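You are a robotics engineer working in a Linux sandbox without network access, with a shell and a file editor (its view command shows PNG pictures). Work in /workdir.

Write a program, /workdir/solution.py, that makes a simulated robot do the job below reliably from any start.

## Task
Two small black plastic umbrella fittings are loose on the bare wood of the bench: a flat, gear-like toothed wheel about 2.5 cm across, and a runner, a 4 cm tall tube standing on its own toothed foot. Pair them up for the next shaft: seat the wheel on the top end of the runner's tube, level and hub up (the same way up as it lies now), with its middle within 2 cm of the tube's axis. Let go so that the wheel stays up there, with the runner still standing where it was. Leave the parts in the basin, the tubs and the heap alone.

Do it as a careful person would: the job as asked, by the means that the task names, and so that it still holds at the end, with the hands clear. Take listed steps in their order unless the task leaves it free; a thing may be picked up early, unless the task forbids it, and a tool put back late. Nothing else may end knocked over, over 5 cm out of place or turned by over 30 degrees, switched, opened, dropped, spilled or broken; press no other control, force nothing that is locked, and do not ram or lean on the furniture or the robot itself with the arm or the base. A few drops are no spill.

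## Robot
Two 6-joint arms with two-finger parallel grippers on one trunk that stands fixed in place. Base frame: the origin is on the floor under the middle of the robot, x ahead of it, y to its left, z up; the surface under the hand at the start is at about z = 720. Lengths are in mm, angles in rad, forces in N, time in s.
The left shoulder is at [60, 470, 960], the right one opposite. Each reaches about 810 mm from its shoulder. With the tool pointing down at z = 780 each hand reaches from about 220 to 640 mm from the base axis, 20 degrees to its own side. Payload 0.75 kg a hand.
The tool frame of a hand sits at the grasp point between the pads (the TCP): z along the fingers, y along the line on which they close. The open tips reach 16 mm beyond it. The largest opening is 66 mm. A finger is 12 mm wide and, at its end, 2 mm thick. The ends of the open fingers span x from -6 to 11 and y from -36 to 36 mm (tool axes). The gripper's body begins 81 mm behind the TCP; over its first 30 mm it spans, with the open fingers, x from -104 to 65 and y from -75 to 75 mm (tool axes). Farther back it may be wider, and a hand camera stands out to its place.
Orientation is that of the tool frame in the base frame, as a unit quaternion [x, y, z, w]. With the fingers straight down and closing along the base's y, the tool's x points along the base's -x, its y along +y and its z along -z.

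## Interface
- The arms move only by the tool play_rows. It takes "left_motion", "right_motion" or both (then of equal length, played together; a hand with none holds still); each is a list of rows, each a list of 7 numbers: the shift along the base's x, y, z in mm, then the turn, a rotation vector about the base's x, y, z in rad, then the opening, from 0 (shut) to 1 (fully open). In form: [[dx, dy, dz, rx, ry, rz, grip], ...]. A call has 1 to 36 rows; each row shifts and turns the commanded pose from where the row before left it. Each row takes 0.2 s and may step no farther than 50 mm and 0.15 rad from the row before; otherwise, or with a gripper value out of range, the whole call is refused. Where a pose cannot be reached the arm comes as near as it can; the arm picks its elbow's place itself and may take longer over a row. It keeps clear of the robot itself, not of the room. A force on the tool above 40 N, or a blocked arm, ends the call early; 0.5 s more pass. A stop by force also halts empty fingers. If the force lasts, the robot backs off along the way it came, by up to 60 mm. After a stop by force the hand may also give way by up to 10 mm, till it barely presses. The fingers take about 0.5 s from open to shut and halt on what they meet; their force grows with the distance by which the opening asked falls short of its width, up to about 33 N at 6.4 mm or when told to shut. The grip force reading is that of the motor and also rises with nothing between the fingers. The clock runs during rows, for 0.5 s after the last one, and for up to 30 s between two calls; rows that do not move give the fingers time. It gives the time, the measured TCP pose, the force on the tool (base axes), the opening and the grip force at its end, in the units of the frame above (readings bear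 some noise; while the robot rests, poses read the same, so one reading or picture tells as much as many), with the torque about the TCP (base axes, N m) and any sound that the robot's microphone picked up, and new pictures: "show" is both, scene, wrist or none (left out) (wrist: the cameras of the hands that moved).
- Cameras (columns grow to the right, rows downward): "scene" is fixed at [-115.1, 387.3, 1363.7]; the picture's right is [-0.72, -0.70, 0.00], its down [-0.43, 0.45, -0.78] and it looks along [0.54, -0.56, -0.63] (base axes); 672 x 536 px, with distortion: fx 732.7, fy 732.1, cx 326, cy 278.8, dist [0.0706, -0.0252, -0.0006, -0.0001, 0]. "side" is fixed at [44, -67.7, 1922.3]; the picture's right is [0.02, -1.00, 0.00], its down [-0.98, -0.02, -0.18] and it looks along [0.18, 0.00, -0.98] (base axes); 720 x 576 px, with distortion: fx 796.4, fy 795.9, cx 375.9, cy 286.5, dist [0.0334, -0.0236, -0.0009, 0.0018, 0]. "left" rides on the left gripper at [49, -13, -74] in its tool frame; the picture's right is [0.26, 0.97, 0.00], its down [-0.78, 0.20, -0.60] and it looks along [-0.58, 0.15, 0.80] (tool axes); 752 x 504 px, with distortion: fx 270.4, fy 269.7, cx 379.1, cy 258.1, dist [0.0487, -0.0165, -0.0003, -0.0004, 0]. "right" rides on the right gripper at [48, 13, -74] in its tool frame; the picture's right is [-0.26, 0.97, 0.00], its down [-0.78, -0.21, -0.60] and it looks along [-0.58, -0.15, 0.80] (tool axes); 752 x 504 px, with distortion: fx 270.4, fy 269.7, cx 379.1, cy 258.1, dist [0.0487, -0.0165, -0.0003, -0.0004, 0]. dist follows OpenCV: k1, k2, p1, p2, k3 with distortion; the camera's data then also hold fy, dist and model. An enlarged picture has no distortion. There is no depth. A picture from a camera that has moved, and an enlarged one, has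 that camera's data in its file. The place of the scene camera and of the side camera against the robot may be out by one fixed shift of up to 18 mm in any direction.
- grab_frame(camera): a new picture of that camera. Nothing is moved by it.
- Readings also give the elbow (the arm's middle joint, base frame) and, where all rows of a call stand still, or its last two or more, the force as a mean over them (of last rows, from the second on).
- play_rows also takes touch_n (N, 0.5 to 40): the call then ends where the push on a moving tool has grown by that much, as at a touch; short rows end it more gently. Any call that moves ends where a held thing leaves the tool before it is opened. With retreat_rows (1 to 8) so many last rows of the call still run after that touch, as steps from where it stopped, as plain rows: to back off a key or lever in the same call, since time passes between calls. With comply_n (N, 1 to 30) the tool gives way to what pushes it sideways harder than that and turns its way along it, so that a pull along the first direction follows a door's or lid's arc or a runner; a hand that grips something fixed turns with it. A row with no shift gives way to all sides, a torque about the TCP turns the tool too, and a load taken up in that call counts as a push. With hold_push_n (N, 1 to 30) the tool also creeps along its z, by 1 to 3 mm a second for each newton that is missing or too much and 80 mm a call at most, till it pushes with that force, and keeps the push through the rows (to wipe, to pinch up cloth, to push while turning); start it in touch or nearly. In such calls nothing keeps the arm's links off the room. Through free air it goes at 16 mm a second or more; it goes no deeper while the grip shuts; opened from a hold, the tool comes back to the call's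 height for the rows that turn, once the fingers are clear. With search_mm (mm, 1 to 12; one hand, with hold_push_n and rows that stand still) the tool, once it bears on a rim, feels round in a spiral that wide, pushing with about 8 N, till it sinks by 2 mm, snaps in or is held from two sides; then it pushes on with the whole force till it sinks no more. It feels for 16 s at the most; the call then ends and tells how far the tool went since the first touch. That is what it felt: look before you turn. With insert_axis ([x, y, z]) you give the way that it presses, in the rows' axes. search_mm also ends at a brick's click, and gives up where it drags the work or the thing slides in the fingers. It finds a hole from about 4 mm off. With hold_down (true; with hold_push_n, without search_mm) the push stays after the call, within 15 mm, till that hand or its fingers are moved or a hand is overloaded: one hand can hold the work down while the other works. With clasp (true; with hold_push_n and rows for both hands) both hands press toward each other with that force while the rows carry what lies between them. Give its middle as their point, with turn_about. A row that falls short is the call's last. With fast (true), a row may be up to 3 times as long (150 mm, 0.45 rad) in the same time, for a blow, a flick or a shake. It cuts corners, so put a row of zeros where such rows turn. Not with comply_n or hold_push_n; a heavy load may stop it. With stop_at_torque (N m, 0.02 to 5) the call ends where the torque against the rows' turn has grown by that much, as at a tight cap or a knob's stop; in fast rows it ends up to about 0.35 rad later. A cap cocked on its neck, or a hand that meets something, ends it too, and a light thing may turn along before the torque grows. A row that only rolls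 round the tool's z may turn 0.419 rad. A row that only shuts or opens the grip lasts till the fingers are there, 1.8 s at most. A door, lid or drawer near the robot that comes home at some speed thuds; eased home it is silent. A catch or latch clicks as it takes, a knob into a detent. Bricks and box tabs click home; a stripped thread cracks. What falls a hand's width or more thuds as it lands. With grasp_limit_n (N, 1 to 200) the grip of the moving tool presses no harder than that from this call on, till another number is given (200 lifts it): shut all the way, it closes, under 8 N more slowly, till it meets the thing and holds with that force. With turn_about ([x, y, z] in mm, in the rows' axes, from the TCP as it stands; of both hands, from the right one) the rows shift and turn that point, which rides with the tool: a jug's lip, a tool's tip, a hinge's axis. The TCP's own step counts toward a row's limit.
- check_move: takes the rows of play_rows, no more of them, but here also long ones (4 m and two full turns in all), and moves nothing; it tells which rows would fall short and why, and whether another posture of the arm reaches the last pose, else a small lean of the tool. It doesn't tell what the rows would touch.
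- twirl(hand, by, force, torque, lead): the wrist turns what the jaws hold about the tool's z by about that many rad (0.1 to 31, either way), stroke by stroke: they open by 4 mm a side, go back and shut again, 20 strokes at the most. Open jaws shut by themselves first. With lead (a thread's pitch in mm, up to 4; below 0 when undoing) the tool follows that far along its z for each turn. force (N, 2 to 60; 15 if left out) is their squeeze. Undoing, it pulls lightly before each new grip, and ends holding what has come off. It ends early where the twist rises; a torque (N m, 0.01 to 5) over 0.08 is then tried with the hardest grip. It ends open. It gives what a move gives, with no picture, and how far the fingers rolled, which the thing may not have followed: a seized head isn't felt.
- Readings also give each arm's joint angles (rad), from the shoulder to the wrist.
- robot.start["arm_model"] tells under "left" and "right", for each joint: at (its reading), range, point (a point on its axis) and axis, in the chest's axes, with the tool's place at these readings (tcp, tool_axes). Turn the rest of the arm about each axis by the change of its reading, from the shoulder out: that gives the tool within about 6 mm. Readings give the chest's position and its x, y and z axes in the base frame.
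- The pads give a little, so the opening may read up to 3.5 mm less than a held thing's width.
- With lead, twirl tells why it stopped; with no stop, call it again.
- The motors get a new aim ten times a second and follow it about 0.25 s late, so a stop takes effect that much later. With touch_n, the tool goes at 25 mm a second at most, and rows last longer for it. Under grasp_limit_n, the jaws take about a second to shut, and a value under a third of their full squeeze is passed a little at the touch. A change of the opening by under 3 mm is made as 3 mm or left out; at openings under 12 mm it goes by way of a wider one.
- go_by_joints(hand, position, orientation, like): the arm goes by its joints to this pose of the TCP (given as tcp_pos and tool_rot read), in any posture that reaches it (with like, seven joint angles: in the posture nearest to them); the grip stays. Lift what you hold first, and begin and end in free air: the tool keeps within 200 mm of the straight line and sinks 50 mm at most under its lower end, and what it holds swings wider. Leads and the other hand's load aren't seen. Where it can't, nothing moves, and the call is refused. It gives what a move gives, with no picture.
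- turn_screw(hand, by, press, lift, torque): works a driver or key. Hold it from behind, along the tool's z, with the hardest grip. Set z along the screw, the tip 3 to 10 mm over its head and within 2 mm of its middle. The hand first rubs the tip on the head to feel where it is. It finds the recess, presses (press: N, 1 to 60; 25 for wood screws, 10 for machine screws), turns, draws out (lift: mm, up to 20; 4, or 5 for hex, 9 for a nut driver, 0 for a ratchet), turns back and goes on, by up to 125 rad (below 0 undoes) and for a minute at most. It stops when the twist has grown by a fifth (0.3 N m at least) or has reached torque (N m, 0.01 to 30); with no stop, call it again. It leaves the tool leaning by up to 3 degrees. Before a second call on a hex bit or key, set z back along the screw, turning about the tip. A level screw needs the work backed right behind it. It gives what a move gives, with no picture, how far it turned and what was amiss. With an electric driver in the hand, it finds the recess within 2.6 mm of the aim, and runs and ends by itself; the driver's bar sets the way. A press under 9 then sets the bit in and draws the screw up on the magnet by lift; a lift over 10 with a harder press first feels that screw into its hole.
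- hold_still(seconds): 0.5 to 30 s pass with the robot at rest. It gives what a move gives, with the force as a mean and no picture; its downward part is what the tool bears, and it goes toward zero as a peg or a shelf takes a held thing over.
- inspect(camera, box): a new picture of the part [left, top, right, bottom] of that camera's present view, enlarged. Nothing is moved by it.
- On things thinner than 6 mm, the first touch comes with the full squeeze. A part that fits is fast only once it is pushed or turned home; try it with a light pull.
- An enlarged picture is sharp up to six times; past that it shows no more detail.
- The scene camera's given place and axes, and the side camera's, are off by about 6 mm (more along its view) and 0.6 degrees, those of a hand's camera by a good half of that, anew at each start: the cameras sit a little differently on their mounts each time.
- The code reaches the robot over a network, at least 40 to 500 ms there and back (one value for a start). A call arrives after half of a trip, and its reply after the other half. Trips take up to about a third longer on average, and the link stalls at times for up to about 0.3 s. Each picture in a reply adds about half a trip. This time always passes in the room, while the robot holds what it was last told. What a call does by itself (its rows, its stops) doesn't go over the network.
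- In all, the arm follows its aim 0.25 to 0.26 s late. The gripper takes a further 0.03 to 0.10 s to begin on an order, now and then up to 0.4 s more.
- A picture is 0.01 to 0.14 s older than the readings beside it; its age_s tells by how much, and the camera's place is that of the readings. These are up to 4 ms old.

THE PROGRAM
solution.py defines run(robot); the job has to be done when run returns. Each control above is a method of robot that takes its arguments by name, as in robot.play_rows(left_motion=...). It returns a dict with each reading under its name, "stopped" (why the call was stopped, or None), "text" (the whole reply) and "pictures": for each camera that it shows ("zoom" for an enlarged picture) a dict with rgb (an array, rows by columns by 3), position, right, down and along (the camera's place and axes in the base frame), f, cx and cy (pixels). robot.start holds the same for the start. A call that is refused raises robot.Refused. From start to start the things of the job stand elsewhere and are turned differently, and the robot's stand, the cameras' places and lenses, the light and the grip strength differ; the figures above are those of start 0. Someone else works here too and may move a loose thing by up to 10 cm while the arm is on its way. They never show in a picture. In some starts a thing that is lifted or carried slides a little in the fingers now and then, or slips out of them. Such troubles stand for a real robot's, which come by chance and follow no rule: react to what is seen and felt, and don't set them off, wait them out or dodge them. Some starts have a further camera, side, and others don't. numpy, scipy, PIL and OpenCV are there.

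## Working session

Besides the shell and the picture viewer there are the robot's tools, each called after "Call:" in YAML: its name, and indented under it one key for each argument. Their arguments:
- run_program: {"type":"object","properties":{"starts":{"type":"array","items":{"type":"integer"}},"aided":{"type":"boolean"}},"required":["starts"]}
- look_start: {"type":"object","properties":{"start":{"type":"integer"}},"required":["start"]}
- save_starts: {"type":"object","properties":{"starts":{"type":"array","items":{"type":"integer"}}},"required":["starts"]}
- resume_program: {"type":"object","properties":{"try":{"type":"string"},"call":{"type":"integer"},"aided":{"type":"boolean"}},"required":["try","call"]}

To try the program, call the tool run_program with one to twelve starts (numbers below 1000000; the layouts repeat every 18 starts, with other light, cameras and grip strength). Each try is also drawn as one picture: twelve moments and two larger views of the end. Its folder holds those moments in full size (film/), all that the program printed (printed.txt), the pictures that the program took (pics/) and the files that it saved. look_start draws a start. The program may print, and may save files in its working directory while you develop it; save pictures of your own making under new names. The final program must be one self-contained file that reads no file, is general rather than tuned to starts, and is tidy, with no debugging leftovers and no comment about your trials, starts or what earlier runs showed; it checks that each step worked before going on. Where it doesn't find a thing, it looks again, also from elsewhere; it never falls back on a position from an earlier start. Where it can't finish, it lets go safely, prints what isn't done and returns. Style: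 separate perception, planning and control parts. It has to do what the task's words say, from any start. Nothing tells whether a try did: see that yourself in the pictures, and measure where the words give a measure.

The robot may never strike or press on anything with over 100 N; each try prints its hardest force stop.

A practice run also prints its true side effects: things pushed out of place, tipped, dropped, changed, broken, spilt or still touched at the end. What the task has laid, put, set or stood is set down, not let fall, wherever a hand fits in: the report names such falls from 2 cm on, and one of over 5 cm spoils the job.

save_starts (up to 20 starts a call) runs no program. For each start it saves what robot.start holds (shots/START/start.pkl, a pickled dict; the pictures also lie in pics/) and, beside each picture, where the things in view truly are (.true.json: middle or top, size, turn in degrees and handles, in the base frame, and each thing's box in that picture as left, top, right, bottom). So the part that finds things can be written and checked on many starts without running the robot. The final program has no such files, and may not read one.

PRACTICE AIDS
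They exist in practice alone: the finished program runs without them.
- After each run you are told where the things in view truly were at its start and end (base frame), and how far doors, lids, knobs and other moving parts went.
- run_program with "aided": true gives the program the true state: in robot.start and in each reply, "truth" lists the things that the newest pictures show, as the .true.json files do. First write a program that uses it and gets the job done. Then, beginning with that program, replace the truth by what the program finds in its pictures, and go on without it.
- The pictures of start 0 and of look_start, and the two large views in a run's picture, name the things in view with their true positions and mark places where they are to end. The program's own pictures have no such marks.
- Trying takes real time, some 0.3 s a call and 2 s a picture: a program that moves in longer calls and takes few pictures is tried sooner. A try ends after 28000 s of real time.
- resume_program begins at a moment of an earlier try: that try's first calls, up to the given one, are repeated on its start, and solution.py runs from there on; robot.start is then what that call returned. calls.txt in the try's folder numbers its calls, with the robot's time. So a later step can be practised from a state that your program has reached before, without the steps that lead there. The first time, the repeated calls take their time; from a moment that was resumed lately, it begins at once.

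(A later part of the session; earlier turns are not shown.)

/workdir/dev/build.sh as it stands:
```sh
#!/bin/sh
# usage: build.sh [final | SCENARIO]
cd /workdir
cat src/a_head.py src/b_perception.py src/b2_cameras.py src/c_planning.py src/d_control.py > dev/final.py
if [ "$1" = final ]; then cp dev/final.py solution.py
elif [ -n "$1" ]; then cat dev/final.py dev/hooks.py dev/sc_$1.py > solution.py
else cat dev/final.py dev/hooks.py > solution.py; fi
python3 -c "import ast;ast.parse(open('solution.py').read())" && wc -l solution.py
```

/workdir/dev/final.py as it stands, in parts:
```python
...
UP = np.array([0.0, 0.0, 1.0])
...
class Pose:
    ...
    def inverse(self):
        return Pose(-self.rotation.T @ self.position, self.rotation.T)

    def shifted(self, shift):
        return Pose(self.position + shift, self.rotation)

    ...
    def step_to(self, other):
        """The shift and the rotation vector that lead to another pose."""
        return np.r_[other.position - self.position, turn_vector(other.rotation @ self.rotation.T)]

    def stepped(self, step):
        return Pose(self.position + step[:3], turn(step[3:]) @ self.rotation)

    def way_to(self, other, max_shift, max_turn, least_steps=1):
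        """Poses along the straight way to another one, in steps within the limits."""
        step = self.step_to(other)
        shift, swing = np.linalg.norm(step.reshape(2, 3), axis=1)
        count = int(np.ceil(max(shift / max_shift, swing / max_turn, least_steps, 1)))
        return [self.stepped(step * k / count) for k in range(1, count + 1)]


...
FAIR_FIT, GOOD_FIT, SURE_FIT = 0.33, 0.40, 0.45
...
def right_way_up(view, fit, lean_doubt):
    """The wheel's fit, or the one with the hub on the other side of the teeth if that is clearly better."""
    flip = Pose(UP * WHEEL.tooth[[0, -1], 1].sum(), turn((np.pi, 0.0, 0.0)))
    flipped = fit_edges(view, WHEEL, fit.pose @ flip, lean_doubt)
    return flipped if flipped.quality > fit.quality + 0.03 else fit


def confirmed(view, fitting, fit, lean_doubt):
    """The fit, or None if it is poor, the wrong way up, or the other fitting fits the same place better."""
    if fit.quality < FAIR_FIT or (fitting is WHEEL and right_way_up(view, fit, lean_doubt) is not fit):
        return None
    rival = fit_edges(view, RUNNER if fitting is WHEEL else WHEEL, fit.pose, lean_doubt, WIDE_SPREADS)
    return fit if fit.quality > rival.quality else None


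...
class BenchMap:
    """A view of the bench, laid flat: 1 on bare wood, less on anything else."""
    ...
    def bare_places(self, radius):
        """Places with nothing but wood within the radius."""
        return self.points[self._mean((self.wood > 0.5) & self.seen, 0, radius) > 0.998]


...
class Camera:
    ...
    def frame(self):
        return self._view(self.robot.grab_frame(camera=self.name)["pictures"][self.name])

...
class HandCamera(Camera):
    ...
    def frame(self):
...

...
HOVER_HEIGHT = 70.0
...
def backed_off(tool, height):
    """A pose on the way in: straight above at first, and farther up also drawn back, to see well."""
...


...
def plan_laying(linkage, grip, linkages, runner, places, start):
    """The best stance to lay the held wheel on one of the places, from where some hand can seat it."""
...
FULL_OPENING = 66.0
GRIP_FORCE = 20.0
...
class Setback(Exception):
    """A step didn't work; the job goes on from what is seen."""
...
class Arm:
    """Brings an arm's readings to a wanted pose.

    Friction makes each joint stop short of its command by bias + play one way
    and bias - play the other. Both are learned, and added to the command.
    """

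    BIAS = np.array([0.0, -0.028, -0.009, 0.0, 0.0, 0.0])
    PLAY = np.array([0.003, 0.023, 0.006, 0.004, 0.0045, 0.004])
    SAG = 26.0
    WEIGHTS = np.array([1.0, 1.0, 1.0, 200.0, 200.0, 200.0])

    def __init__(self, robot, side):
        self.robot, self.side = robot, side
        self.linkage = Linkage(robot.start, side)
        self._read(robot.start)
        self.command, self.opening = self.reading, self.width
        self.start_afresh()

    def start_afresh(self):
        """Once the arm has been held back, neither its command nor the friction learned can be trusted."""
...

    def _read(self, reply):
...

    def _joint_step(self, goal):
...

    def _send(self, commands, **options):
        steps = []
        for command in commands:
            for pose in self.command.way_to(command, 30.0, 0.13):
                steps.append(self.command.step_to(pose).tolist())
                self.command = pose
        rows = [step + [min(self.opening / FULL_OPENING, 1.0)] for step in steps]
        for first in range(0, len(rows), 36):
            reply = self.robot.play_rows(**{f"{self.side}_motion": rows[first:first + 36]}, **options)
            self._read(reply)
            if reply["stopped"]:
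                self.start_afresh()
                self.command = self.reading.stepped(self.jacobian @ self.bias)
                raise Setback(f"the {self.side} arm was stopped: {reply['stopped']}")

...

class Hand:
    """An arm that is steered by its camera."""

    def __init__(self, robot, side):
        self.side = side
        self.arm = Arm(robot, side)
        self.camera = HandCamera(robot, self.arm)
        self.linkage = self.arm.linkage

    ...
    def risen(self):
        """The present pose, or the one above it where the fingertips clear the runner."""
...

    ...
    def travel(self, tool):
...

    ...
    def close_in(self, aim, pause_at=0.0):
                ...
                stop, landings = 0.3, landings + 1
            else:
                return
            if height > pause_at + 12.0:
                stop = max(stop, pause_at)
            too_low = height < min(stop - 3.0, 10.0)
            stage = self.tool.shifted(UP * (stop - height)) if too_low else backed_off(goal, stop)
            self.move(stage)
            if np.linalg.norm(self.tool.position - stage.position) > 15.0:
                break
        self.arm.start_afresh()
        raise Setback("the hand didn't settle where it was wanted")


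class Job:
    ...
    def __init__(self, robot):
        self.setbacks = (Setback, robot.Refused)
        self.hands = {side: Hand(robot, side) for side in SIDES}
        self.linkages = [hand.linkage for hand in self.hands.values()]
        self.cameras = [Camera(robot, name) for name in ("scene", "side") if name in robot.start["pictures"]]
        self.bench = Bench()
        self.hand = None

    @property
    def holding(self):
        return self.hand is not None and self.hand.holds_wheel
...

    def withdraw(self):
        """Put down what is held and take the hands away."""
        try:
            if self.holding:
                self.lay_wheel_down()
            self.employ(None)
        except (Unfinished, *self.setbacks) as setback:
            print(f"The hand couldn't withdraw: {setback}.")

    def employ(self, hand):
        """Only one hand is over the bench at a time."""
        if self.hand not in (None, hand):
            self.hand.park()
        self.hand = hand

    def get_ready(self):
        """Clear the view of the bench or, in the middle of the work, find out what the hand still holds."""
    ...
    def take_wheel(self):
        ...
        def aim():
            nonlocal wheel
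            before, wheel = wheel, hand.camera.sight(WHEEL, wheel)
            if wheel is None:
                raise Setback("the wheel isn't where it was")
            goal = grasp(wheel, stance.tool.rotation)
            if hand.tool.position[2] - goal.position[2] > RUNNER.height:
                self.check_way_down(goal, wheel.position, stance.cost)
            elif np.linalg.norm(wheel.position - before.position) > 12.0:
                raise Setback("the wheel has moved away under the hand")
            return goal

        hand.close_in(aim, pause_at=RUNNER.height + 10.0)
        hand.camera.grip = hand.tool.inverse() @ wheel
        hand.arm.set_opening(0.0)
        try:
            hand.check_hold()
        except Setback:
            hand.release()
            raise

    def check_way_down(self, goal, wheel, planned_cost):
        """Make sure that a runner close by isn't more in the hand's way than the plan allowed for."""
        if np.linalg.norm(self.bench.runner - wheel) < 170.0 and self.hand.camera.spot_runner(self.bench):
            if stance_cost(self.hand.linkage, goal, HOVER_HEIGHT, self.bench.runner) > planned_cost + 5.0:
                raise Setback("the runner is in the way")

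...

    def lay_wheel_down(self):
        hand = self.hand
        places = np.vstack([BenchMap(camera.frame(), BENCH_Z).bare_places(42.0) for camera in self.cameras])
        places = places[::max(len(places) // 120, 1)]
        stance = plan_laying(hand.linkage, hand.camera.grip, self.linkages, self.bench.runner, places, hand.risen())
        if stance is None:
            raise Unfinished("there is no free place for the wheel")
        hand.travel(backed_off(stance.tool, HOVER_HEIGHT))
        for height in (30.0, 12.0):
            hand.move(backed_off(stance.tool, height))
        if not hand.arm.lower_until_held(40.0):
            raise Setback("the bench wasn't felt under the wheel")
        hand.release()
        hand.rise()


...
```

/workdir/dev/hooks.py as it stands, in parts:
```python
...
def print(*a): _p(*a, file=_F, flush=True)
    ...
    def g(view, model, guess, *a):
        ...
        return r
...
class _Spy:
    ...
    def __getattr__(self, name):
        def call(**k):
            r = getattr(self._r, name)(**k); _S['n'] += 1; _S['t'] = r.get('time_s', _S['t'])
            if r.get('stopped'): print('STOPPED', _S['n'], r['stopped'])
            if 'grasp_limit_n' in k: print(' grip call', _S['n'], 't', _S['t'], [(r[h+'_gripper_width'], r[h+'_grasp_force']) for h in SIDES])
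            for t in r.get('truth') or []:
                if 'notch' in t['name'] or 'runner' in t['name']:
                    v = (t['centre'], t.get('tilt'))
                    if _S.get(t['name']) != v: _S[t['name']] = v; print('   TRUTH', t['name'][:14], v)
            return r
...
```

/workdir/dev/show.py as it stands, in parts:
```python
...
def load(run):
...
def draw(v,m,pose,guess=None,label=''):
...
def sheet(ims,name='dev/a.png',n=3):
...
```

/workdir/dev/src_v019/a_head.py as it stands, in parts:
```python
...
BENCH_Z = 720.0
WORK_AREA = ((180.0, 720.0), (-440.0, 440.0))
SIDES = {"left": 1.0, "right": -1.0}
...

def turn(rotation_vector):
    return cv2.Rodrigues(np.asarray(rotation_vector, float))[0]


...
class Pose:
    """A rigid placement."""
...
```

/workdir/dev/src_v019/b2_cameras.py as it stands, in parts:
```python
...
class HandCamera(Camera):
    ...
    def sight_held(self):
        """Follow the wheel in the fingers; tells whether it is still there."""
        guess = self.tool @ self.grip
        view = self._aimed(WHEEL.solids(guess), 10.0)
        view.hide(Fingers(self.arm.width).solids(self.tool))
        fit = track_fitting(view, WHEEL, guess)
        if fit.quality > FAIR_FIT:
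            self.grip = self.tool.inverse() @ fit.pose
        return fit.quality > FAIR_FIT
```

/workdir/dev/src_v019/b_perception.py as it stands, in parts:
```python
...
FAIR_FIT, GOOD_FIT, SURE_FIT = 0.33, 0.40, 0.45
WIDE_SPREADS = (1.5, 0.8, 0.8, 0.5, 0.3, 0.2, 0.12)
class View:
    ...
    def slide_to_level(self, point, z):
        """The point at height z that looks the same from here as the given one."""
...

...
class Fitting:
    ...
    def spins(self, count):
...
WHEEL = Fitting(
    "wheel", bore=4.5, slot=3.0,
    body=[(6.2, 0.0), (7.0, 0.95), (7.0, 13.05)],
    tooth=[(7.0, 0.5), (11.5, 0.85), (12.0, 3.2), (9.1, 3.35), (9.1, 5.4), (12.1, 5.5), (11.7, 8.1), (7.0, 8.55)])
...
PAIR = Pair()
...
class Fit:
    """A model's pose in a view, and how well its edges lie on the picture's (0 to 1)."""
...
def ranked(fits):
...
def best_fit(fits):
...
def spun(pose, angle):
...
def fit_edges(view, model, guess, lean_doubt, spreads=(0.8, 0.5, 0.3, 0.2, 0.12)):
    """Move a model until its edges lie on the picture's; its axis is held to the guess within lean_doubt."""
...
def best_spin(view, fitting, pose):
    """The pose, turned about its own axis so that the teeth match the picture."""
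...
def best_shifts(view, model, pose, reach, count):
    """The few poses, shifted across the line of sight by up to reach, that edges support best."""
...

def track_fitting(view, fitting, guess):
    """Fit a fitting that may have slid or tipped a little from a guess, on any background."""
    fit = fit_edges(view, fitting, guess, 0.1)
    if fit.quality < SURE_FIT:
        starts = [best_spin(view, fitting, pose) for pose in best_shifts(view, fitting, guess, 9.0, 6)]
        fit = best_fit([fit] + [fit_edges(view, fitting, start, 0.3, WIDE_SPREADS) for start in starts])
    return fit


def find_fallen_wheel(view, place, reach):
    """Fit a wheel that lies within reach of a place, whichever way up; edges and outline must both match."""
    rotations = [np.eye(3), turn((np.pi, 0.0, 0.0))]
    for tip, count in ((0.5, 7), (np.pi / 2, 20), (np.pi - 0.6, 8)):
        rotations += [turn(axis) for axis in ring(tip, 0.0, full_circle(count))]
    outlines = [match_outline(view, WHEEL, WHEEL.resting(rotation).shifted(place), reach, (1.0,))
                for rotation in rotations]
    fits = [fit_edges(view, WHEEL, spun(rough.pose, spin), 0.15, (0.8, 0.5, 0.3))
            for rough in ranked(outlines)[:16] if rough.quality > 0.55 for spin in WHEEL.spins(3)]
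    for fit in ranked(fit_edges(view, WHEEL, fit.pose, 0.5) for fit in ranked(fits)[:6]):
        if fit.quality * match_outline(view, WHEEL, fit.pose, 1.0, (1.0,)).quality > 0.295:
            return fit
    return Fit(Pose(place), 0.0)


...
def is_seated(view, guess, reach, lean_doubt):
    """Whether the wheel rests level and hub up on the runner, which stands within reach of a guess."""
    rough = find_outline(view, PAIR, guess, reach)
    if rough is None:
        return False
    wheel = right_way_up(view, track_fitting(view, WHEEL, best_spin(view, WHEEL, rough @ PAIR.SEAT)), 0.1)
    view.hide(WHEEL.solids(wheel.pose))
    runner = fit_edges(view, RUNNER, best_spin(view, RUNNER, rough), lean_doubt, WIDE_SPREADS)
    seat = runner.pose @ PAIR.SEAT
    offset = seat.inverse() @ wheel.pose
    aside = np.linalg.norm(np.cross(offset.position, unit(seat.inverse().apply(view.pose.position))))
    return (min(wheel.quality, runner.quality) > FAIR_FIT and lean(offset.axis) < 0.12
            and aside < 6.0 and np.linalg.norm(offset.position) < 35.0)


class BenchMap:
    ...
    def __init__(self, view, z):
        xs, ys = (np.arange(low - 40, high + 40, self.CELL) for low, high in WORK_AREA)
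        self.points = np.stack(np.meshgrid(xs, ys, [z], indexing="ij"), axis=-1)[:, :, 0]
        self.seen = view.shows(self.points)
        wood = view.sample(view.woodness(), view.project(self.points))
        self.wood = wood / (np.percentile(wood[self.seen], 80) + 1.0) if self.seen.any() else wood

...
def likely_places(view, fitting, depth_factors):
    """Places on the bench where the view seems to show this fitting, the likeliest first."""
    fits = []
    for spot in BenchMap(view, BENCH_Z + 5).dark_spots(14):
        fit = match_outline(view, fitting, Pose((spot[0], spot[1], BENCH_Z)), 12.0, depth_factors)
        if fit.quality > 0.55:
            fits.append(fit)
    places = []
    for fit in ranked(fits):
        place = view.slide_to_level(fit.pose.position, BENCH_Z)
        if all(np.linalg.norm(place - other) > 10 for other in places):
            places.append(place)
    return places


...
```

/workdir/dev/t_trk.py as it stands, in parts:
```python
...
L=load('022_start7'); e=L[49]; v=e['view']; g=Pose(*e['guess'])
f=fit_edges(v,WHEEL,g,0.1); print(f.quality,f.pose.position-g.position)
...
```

View /workdir/dev/a.png

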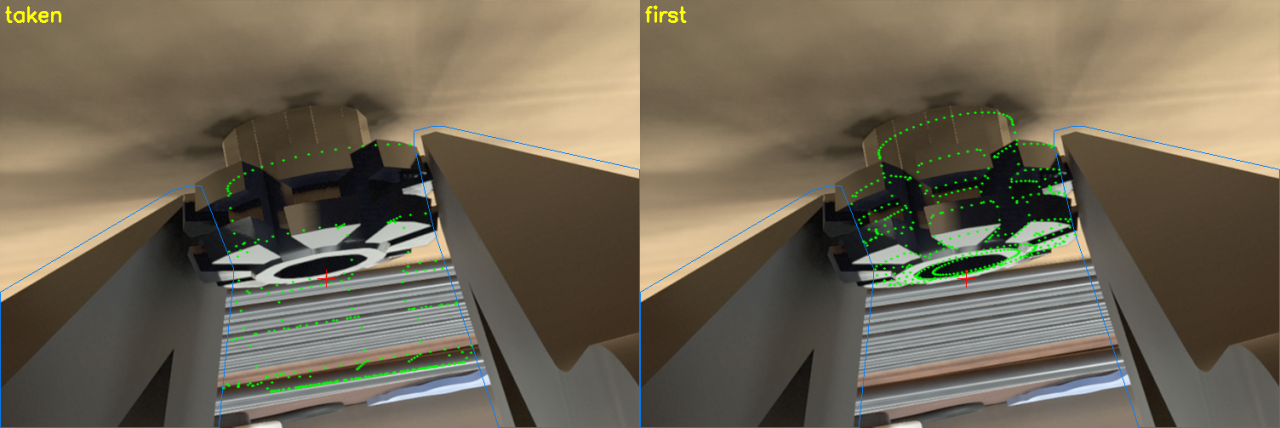

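```bash
cd /workdir; cp -r src dev/src_v022; python3 - <<'EOF'
import re
p='src/b_perception.py'; s=open(p).read()
old=s[s.index("def track_fitting"):s.index("def find_fallen_wheel")]
new='''def track_fitting(view, fitting, guess, reach):
    """Fit a fitting that may have slid, spun or tipped from a guess, by less than reach, on any background."""
    fits = [fit_edges(view, fitting, guess, 0.1)]
    if fits[0].quality < SURE_FIT:
        starts = [best_spin(view, fitting, pose) for pose in best_shifts(view, fitting, guess, 9.0, 6)]
        fits += [fit_edges(view, fitting, start, 0.3, WIDE_SPREADS) for start in starts]
        fits += [fit_edges(view, fitting, spun(guess, spin), 0.3) for spin in fitting.spins(4)]
    return best_fit([Fit(guess, 0.0)] + [fit for fit in fits if distance(fit.pose.position, guess.position) < reach])


'''
s=s.replace(old,new)
s=s.replace("best_spin(view, WHEEL, rough @ PAIR.SEAT)), 0.1)","best_spin(view, WHEEL, rough @ PAIR.SEAT), 70.0), 0.1)")
s=s.replace('''    places = []
    for fit in ranked(fits):
        place = view.slide_to_level(fit.pose.position, BENCH_Z)
        if all(np.linalg.norm(place - other) > 10 for other in places):''','''    places = []
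    for fit in ranked(fits):
        place = view.slide_to_level(fit.pose.position, BENCH_Z)
        if in_work_area(place) and all(distance(place, other) > 10 for other in places):''')
s=s.replace('''        xs, ys = (np.arange(low - 40, high + 40, self.CELL) for low, high in WORK_AREA)''','''        xs, ys = (np.arange(low, high, self.CELL) for low, high in WORK_AREA)''')
open(p,'w').write(s)
p='src/a_head.py'; s=open(p).read()
s=s.replace("WORK_AREA = ((180.0, 720.0), (-440.0, 440.0))","WORK_AREA = ((140.0, 760.0), (-480.0, 480.0))")
s=s.replace('''def turn(rotation_vector):''','''def distance(point, other):
    return float(np.linalg.norm(point - other))


def in_work_area(point):
    return all(low < value < high for value, (low, high) in zip(point, WORK_AREA))


def turn(rotation_vector):''',1)
open(p,'w').write(s)
p='src/b2_cameras.py'; s=open(p).read()
s=s.replace("track_fitting(view, WHEEL, guess)","track_fitting(view, WHEEL, guess, 16.0)")
open(p,'w').write(s)
EOF
cat >> dev/t_trk.py <<'EOF'
e=L[49]; f=track_fitting(v,WHEEL,g,16.0); print(f.quality,f.pose.position-g.position)
ims=[draw(v,WHEEL,f.pose,g,'new')]
for i in (45,41): e=L[i]; ims.append(draw(e['view'],WHEEL,Pose(*e['fit']),None,str(i)))
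sheet(ims)
EOF
python3 dev/t_trk.py | tail -1
```

```text
0.27452496944361293 [-7.1 -2.8  0.6]
```

View /workdir/dev/a.png

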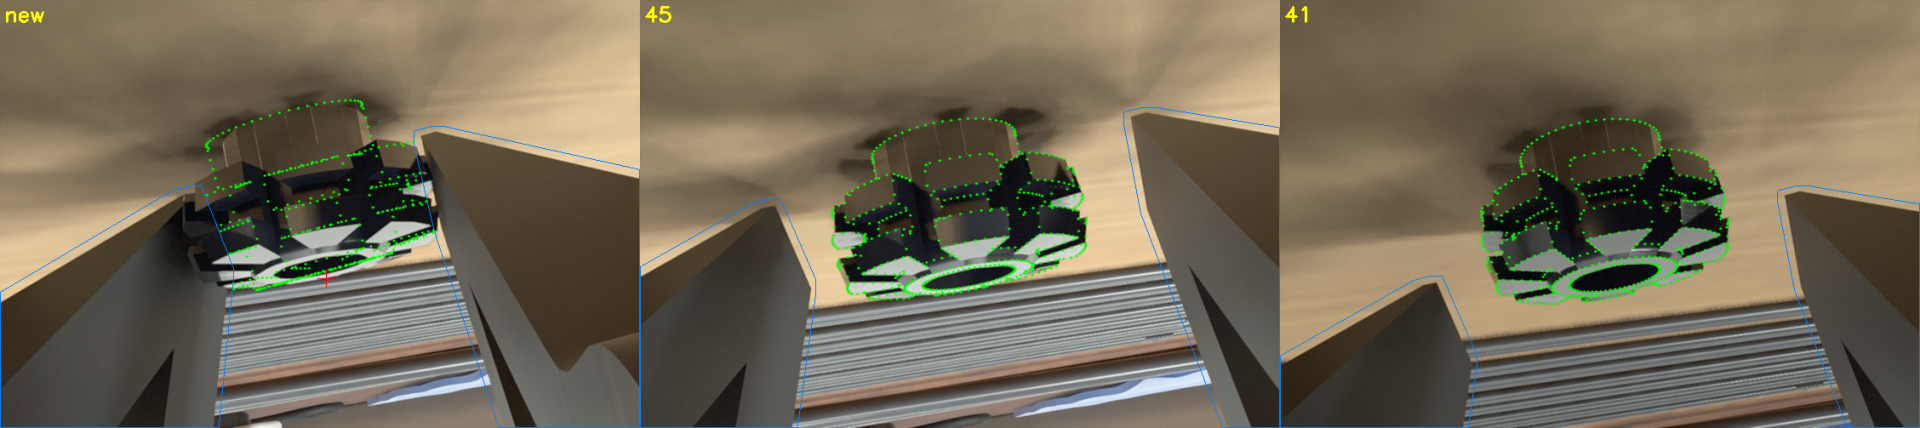

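```bash
cd /workdir; cat > dev/t_trk2.py <<'EOF'
import sys,time; sys.argv=['x']
exec(open('dev/show.py').read().split("if __name__")[0])
L=load('022_start7'); e=L[49]; v=e['view']; g=Pose(*e['guess'])
ac=v.pose.rotation[:,:2]
ims=[draw(v,WHEEL,g,g,'guess')]
R=[]
for sp in ((0.8,0.5,0.3,0.2,0.12),(0.5,0.3,0.2,0.12),(0.3,0.2,0.12)):
  for a in (-1.5,0,1.5):
    row=[]
    for b in (-1.5,0,1.5):
        f=fit_edges(v,WHEEL,g.shifted(ac@(a,b)),0.1,sp); row.append('%.2f %s'%(f.quality,f.pose.position-g.position)); R.append(f)
    print(sp,a,row)
f=best_fit(R); ims.append(draw(v,WHEEL,f.pose,g,'best %.2f'%f.quality)); sheet(ims)
for p in best_shifts(v,WHEEL,g,3.0,4): print((p.position-g.position)@ac, fit_edges(v,WHEEL,p,0.1).quality, fit_edges(v,WHEEL,best_spin(v,WHEEL,p),0.1).quality)
EOF
python3 dev/t_trk2.py
```

```text
(0.8, 0.5, 0.3, 0.2, 0.12) -1.5 ['0.44 [-1.3 -0.9 -1. ]', '0.44 [-1.3 -0.9 -1. ]', '0.28 [ 3.9  1.7 -0.2]']
(0.8, 0.5, 0.3, 0.2, 0.12) 0 ['0.44 [-1.3 -0.9 -1. ]', '0.26 [ 4.3  3.  -2.4]', '0.30 [3.4 1.6 0. ]']
(0.8, 0.5, 0.3, 0.2, 0.12) 1.5 ['0.26 [-7.6 -1.   0. ]', '0.23 [15.6  5.9 -4.4]', '0.25 [15.6  7.7 -2.2]']
(0.5, 0.3, 0.2, 0.12) -1.5 ['0.44 [-1.3 -0.9 -1. ]', '0.44 [-1.3 -0.9 -1. ]', '0.28 [ 3.6  1.6 -0.1]']
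(0.5, 0.3, 0.2, 0.12) 0 ['0.44 [-1.3 -0.9 -1. ]', '0.27 [ 5.   2.1 -1.2]', '0.31 [2.1 1.1 0.3]']
(0.5, 0.3, 0.2, 0.12) 1.5 ['0.26 [-7.2 -0.9 -0.1]', '0.26 [1.7 1.8 0. ]', '0.25 [14.7  7.6 -1.7]']
(0.3, 0.2, 0.12) -1.5 ['0.44 [-1.3 -0.9 -1. ]', '0.23 [ 2.1 -0.1 -1. ]', '0.29 [ 0.8 -0.2  0.7]']
(0.3, 0.2, 0.12) 0 ['0.44 [-1.3 -0.9 -1. ]', '0.26 [-3.3 -1.7  1. ]', '0.33 [-0.5  0.4  1.1]']
(0.3, 0.2, 0.12) 1.5 ['0.26 [-6.1 -0.8 -0.2]', '0.27 [-1.6  0.8  0.7]', '0.27 [2.8 2.1 0.8]']
[-0.  -1.5] 0.44365144952642016 0.4436459615513502
[-1.5 -1.5] 0.4436504065586245 0.4437011404628433
[0.  1.5] 0.29667860471714114 0.29667860471714114
[-0.  3.] 0.2736356998166675 0.2736356998166675
```

View /workdir/dev/a.png

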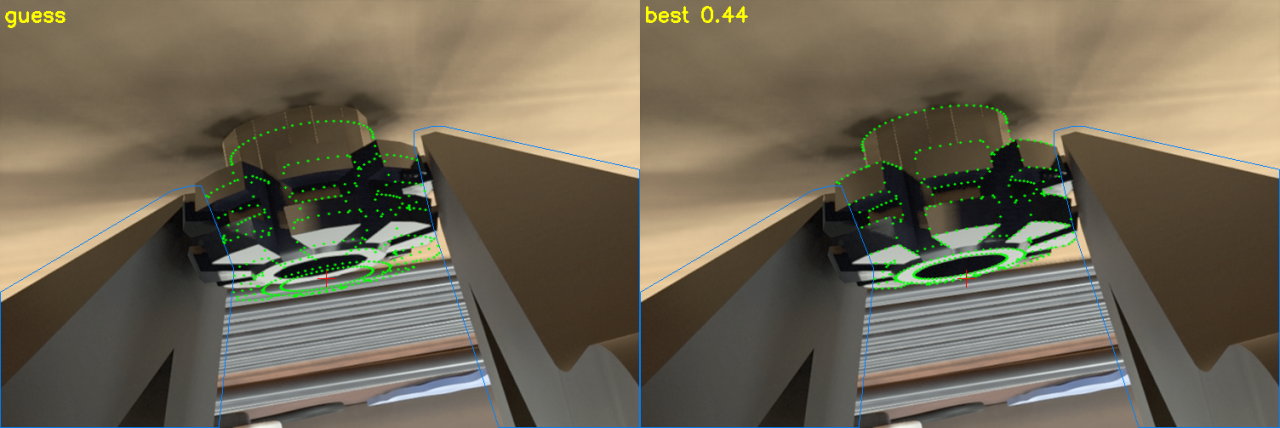

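```bash
cd /workdir; python3 - <<'EOF'
p='src/b_perception.py'; s=open(p).read()
old=s[s.index("def track_fitting"):s.index("def find_fallen_wheel")]
new='''def track_fitting(view, fitting, guess, reach):
    """Fit a fitting that may have slid, spun or tipped from a guess, by less than reach, on any background."""
    def starts(shift, count):
        return [best_spin(view, fitting, pose) for pose in best_shifts(view, fitting, guess, shift, count)]

    fits = [fit_edges(view, fitting, guess, 0.1)]
    if fits[0].quality < SURE_FIT:
        fits += [fit_edges(view, fitting, start, 0.1) for start in starts(3.0, 4)]
        fits += [fit_edges(view, fitting, start, 0.3, WIDE_SPREADS) for start in starts(9.0, 6)]
    return best_fit([Fit(guess, 0.0)] + [fit for fit in fits if distance(fit.pose.position, guess.position) < reach])


'''
s=s.replace(old,new)
s=s.replace('''    """The fit, or None if it is poor, the wrong way up, or the other fitting fits the same place better."""
    if fit.quality < FAIR_FIT or (fitting is WHEEL and right_way_up(view, fit, lean_doubt) is not fit):
        return None
''','''    """The fit, or None if it is poor, far off, the wrong way up, or the other fitting fits the place better."""
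    if fit.quality < FAIR_FIT or not in_work_area(fit.pose.position):
        return None
    if fitting is WHEEL and right_way_up(view, fit, lean_doubt) is not fit:
        return None
''')
open(p,'w').write(s)

p='src/d_control.py'; s=open(p).read()
old=s[s.index("    def _send(self"):s.index("class Hand:")]
new='''    def _went_through(self, reply):
        """Take in the reply to a move; tells whether the arm could take every pose."""
        self._read(reply)
        if not reply["stopped"] and "out of reach" not in reply["text"]:
            return True
        self.start_afresh()
        self.command = self.reading.stepped(self.jacobian @ self.bias)
        if reply["stopped"]:
            raise Setback(f"the {self.side} arm was stopped: {reply['stopped']}")
        return False

    def _go_by_rows(self, commands, **options):
        steps = []
        for command in commands:
            for pose in self.command.way_to(command, 30.0, 0.13):
                steps.append(self.command.step_to(pose).tolist())
                self.command = pose
        rows = [step + [min(self.opening / FULL_OPENING, 1.0)] for step in steps]
        calls = ({f"{self.side}_motion": rows[first:first + 36]} for first in range(0, len(rows), 36))
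        return all(self._went_through(self.robot.play_rows(**motion, **options)) for motion in calls)

    def _go_by_joints(self, command, like):
        """Rows only add to the command, while this gives it outright."""
        try:
            reply = self.robot.go_by_joints(hand=self.side, position=command.position.tolist(), like=list(like),
                                            orientation=Rotation.from_matrix(command.rotation).as_quat().tolist())
        except self.robot.Refused:
            return False
        self.command, self.command_known = command, True
        return self._went_through(reply)

    def _detour(self, command):
        """Where the wrist can't follow a straight way, go by the joints, high above the bench."""
        start, end = (pose.shifted(UP * max(self.DETOUR_Z - pose.position[2], 0.0)) for pose in (self.reading, command))
        return (self._go_by_joints(start, self.joints) and self._go_by_joints(end, self.usual_joints)
                and self._go_by_rows([command, command]))

    def sweep(self, way):
        """Follow a long way through free air, never below it."""
        commands = [pose.shifted(UP * self.SAG) for pose in (*way, way[-1])]
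        if not self.command_known:
            self._go_by_joints(commands[0], self.joints)
        if not (self._go_by_rows(commands) or self._detour(commands[-1])):
            raise Setback(f"the {self.side} arm can't get there")

    def move(self, goal):
        """Go a short way, gently and to about a millimetre."""
        sense = np.clip(self._joint_step(goal) / 0.002, -1.0, 1.0)
        lead = self.jacobian @ (self.bias + sense * self.play)
        way = (self.reading, *self.reading.way_to(goal, 8.0, 0.04, 2), goal)
        if self._go_by_rows([pose.stepped(lead) for pose in way]):
            miss = np.clip(self._joint_step(goal), -0.03, 0.03) * np.abs(sense)
            self.moves += 1
            self.bias = self.bias + (0.35 + 0.4 / self.moves) * miss
            self.play = np.clip(self.play + 0.15 * sense * miss, 0.3 * self.PLAY, 2.0 * self.PLAY)

    def lower_until_held(self, depth):
        """Go down in small steps until something bears the hand, then ease off; tells whether it came to that."""
        start = self.reading.position[2] - self.command.position[2]
        for _ in range(int(depth / 2.5)):
            if not self._go_by_rows([self.command.shifted(-UP * 2.5)]):
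                break
            overtravel = self.reading.position[2] - self.command.position[2] - start
            if overtravel > 4.0:
                return self._go_by_rows([self.command.shifted(UP * overtravel)])
        return False

    def set_opening(self, opening):
        self.opening = opening
        self._go_by_rows([self.command], grasp_limit_n=GRIP_FORCE)


'''
s=s.replace(old,new)
s=s.replace("    SAG = 26.0\n","    SAG = 26.0\n    DETOUR_Z = BENCH_Z + 190.0\n")
s=s.replace("        self.command, self.opening = self.reading, self.width\n","        self.command, self.opening, self.usual_joints = self.reading, self.width, self.joints\n")
s=s.replace("if np.linalg.norm(self.tool.position - stage.position) > 15.0:","if distance(self.tool.position, stage.position) > 15.0:")
s=s.replace("elif np.linalg.norm(wheel.position - before.position) > 12.0:","elif distance(wheel.position, before.position) > 12.0:")
s=s.replace("if np.linalg.norm(self.bench.runner - wheel) < 170.0","if distance(self.bench.runner, wheel) < 170.0")
old=s[s.index("    def withdraw(self)"):s.index("    def employ(self")]
new='''    def withdraw(self):
        """Put down what is held and take the hands away."""
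        for _ in range(3):
            try:
                self.get_ready()
                if self.holding:
                    self.lay_wheel_down()
                self.employ(None)
                return
            except self.setbacks as setback:
                print(f"The hand couldn't withdraw: {setback}.")

'''
s=s.replace(old,new)
s=s.replace("        self.hand = None\n\n    @property","        self.hand = None\n        self.taken_at = None\n\n    @property")
s=s.replace("        hand.camera.grip = hand.tool.inverse() @ wheel\n","        self.taken_at, hand.camera.grip = hand.tool, hand.tool.inverse() @ wheel\n")
old=s[s.index("    def lay_wheel_down(self)"):s.index("        if not hand.arm.lower_until_held")]
new='''    def lay_wheel_down(self):
        """Lay the wheel where it is best taken up again or, failing that, back where it was."""
        hand = self.hand
        places = np.vstack([BenchMap(camera.frame(), BENCH_Z).bare_places(42.0) for camera in self.cameras])
        places = places[::max(len(places) // 120, 1)]
        stance = plan_laying(hand.linkage, hand.camera.grip, self.linkages, self.bench.runner, places, hand.risen())
        tool = self.taken_at if stance is None else stance.tool
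        hand.travel(backed_off(tool, HOVER_HEIGHT))
        for height in (30.0, 12.0):
            hand.move(backed_off(tool, height))
'''
s=s.replace(old,new)
open(p,'w').write(s)
p='dev/hooks.py'; s=open(p).read()
s=s.replace("            if 'grasp_limit_n' in k:","            if 'out of reach' in r['text']: print('SHORT', _S['n'], [l for l in r['text'].split('\\n') if 'out of reach' in l][0][-110:])\n            if name == 'go_by_joints' and _S['n'] > 3: print('joints', _S['n'], np.array(k['position']), np.round(r[k['hand'] + '_joint angles'], 2).tolist())\n            if 'grasp_limit_n' in k:")
open(p,'w').write(s)
EOF
python3 dev/t_trk.py | tail -1; dev/build.sh res; python3 -m pyflakes dev/final.py 2>&1 | head
```

```text
0.4437011404628433 [-1.3 -0.9 -1. ]
1531 solution.py
python3.13: No module named pyflakes
```

Call:
resume_program:
  try: "022_start5"
  call: 30
  aided: true

```text
start 5: the program ran to its end; ended at 47 s after 5 calls; force stops 0; side effects: fallen notch0 tipped; fallen notch0 was dropped, not set down; picture: runs/024_start5/film.png
truly, at the start (base frame, mm): fallen notch middle [434.0, 4.0, 726.0], turned -102.0 degrees; upright runner in the heap middle [392.0, -170.0, 742.0], turned 122.0 degrees; umbrella rib middle [575.0, 84.0, 721.0], turned -90.0 degrees; umbrella rib middle [593.0, 80.0, 721.0], turned -90.0 degrees; umbrella rib middle [609.0, 76.0, 721.0], turned -90.0 degrees; stretcher middle [578.0, -61.0, 721.0], turned to 0.0 degrees (shut 0.0, open 165.0); umbrella rib middle [627.0, 84.0, 721.0], turned -90.0 degrees; stretcher middle [596.0, -65.0, 721.0], turned to 0.0 degrees (shut 0.0, open 165.0); umbrella rib middle [643.0, 80.0, 721.0], turned -90.0 degrees; stretcher middle [612.0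, -69.0, 721.0], turned to 0.0 degrees (shut 0.0, open 165.0); umbrella rib middle [661.0, 76.0, 721.0], turned -90.0 degrees; stretcher middle [630.0, -61.0, 721.0], turned to 0.0 degrees (shut 0.0, open 165.0); umbrella rib middle [677.0, 84.0, 721.0], turned -90.0 degrees; stretcher middle [646.0, -65.0, 721.0], turned to 0.0 degrees (shut 0.0, open 165.0); handle of the blue end nippers middle [604.0, -493.0, 725.0], turned to 15.0 degrees (shut 0.0, open 15.0); umbrella rib middle [695.0, 80.0, 721.0], turned -90.0 degrees
truly, at the end (base frame, mm): fallen notch middle [389.0, -12.0, 726.0], turned 58.0 degrees; upright runner in the heap middle [392.0, -170.0, 742.0], turned 122.0 degrees; spare end of the tie wire of the set middle [356.0, 402.0, 721.0], turned -175.0 degrees; spare end of the tie wire of the set middle [339.0, 400.0, 721.0], turned to -0.0 degrees (shut -130.0, open 130.0); spare end of the tie wire of the set middle [323.0, 399.0, 721.0], turned to -0.0 degrees (shut -130.0, open 130.0); handle of the blue end nippers middle [604.0, -493.0, 725.0], turned to 15.0 degrees (shut 0.0, open 15.0); threaded umbrella rib middle [358.0, 669.0, 722.0], turned 95.0 degrees; threaded umbrella rib middle [353.0, 669.0, 722.0], turned 95.0 degrees; threaded umbrella rib middle [363.0, 670.0, 722.0], turned 95.0 degrees; threaded umbrella rib middle [367.0, 670.0, 722.0], turned 95.0 degrees; threaded umbrella rib middle [372.0, 671.0, 722.0], turned 95.0 degrees; threaded umbrella rib middle [377.0, 671.0, 722.0], turned 95.0 degrees; threaded umbrella rib middle [382.0, 672.0, 722.0], turned 95.0 degrees; threaded umbrella rib middle [387.0, 672.0, 722.0], turned 95.0 degrees; blue end nippers middle [622.0, -500.0, 725.0], turned -118.0 degrees;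 umbrella handle middle [737.0, 341.0, 732.0], turned -177.0 degrees
truly, parts that move: stretcher turns from 0 (shut) to 165 (open) degrees: 0 at the start, 0 to 0 on the way, 0 at the end; stretcher turns from 0 (shut) to 165 (open) degrees: 0 at the start, 0 to 0 on the way, 0 at the end; stretcher turns from 0 (shut) to 165 (open) degrees: 0 at the start, 0 to 0 on the way, 0 at the end; stretcher turns from 0 (shut) to 165 (open) degrees: 0 at the start, 0 to 0 on the way, 0 at the end; stretcher turns from 0 (shut) to 165 (open) degrees: 0 at the start, 0 to 0 on the way, 0 at the end; handle of the blue end nippers turns from 0 (shut) to 15 (open) degrees: 15 at the start, 15 to 15 on the way, 15 at the end; spare end of the tie wire of the set turns from -130 (shut) to 130 (open) degrees: -0 at the start, -0 to -0 on the way, -0 at the end; spare end of the tie wire of the set turns from -130 (shut) to 130 (open) degrees: -0 at the start, -0 to -0 on the way, -0 at the end
745]
chest position: [0.0, -0.1, 960.0]
chest axes: [[1.0, 0.0, 0.0], [0.0, 1.0, 0.0], [0.0, 0.0, 1.0]]
go_by_joints None time_s: 44.3
left_tcp_pos: [376.7, 421.0, 958.9]
left_tool_rot: [-0.003, 1.0, 0.001, -0.014]
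left_ft_force: [3.3, -1.1, -0.8]
left_ft_torque: [0.04, -0.03, 0.02]
left_gripper_width: 66.0
left_grasp_force: 0.1
left_joint angles: [0.152, -0.049, 0.0, 1.974, 0.003, 1.244, 0.155]
left_elbow: [103.9, 463.0, 1263.1]
right_tcp_pos: [385.6, -111.7, 887.6]
right_tool_rot: [-0.392, 0.856, 0.153, 0.3]
right_ft_force: [-2.6, -0.7, -9.5]
right_ft_torque: [0.16, -0.21, -0.08]
right_gripper_width: 36.0
right_grasp_force: 0.1
right_joint angles: [0.81, 0.243, 0.0, 2.035, 0.316, 0.188, -0.34]
right_elbow: [150.0, -376.0, 1237.1]
chest position: [0.0, -0.1, 960.0]
chest axes: [[1.0, 0.0, 0.0], [0.0, 1.0, 0.0], [0.0, 0.0, 1.0]]
go_by_joints None time_s: 46.2
left_tcp_pos: [376.7, 421.0, 959.0]
left_tool_rot: [-0.002, 1.0, 0.001, -0.013]
left_ft_force: [2.9, -0.4, -0.6]
left_ft_torque: [-0.01, 0.02, 0.02]
left_gripper_width: 66.0
left_grasp_force: 0.0
left_joint angles: [0.152, -0.049, 0.0, 1.974, 0.003, 1.244, 0.155]
left_elbow: [103.9, 463.0, 1263.1]
right_tcp_pos: [376.3, -419.3, 952.4]
right_tool_rot: [-0.002, 1.0, 0.0, -0.02]
right_ft_force: [-1.4, -0.7, -10.0]
right_ft_torque: [0.16, -0.25, -0.04]
right_gripper_width: 36.0
right_grasp_force: 0.0
right_joint angles: [0.155, -0.033, 0.0, 1.979, 0.007, 1.237, 0.148]
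right_elbow: [109.2, -462.1, 1262.0]
chest position: [0.0, -0.1, 960.0]
chest axes: [[1.0, 0.0, 0.0], [0.0, 1.0, 0.0], [0.0, 0.0, 1.0]]
play_rows None time_s: 47.2
left_tcp_pos: [376.7, 421.0, 959.0]
left_tool_rot: [-0.002, 1.0, 0.001, -0.013]
left_ft_force: [2.5, -0.6, 0.2]
left_mean force: [3.51, -0.61, -1.2]
left_ft_torque: [0.02, 0.04, 0.03]
left_gripper_width: 66.0
left_grasp_force: 0.1
left_joint angles: [0.152, -0.051, 0.0, 1.974, 0.003, 1.244, 0.155]
left_elbow: [103.9, 463.0, 1263.1]
right_tcp_pos: [376.4, -419.7, 952.9]
right_tool_rot: [-0.002, 1.0, 0.0, -0.02]
right_ft_force: [-1.1, 0.6, -9.1]
right_mean force: [-1.31, 0.44, -9.77]
right_ft_torque: [0.14, -0.28, -0.01]
right_gripper_width: 36.0
right_grasp_force: 0.0
right_joint angles: [0.154, -0.035, 0.0, 1.977, 0.007, 1.239, 0.148]
right_elbow: [109.2, -462.1, 1262.0]
right joints allow a turn about the tool's z of: [2.793, -3.142]
chest position: [0.0, -0.1, 960.0]
chest axes: [[1.0, 0.0, 0.0], [0.0, 1.0, 0.0], [0.0, 0.0, 1.0]]
[0.154, -0.035, 0.0, 1.977, 0.007, 1.239, 0.148]
```

```bash
cd /workdir; dev/build.sh drop
```

```text
1537 solution.py
```

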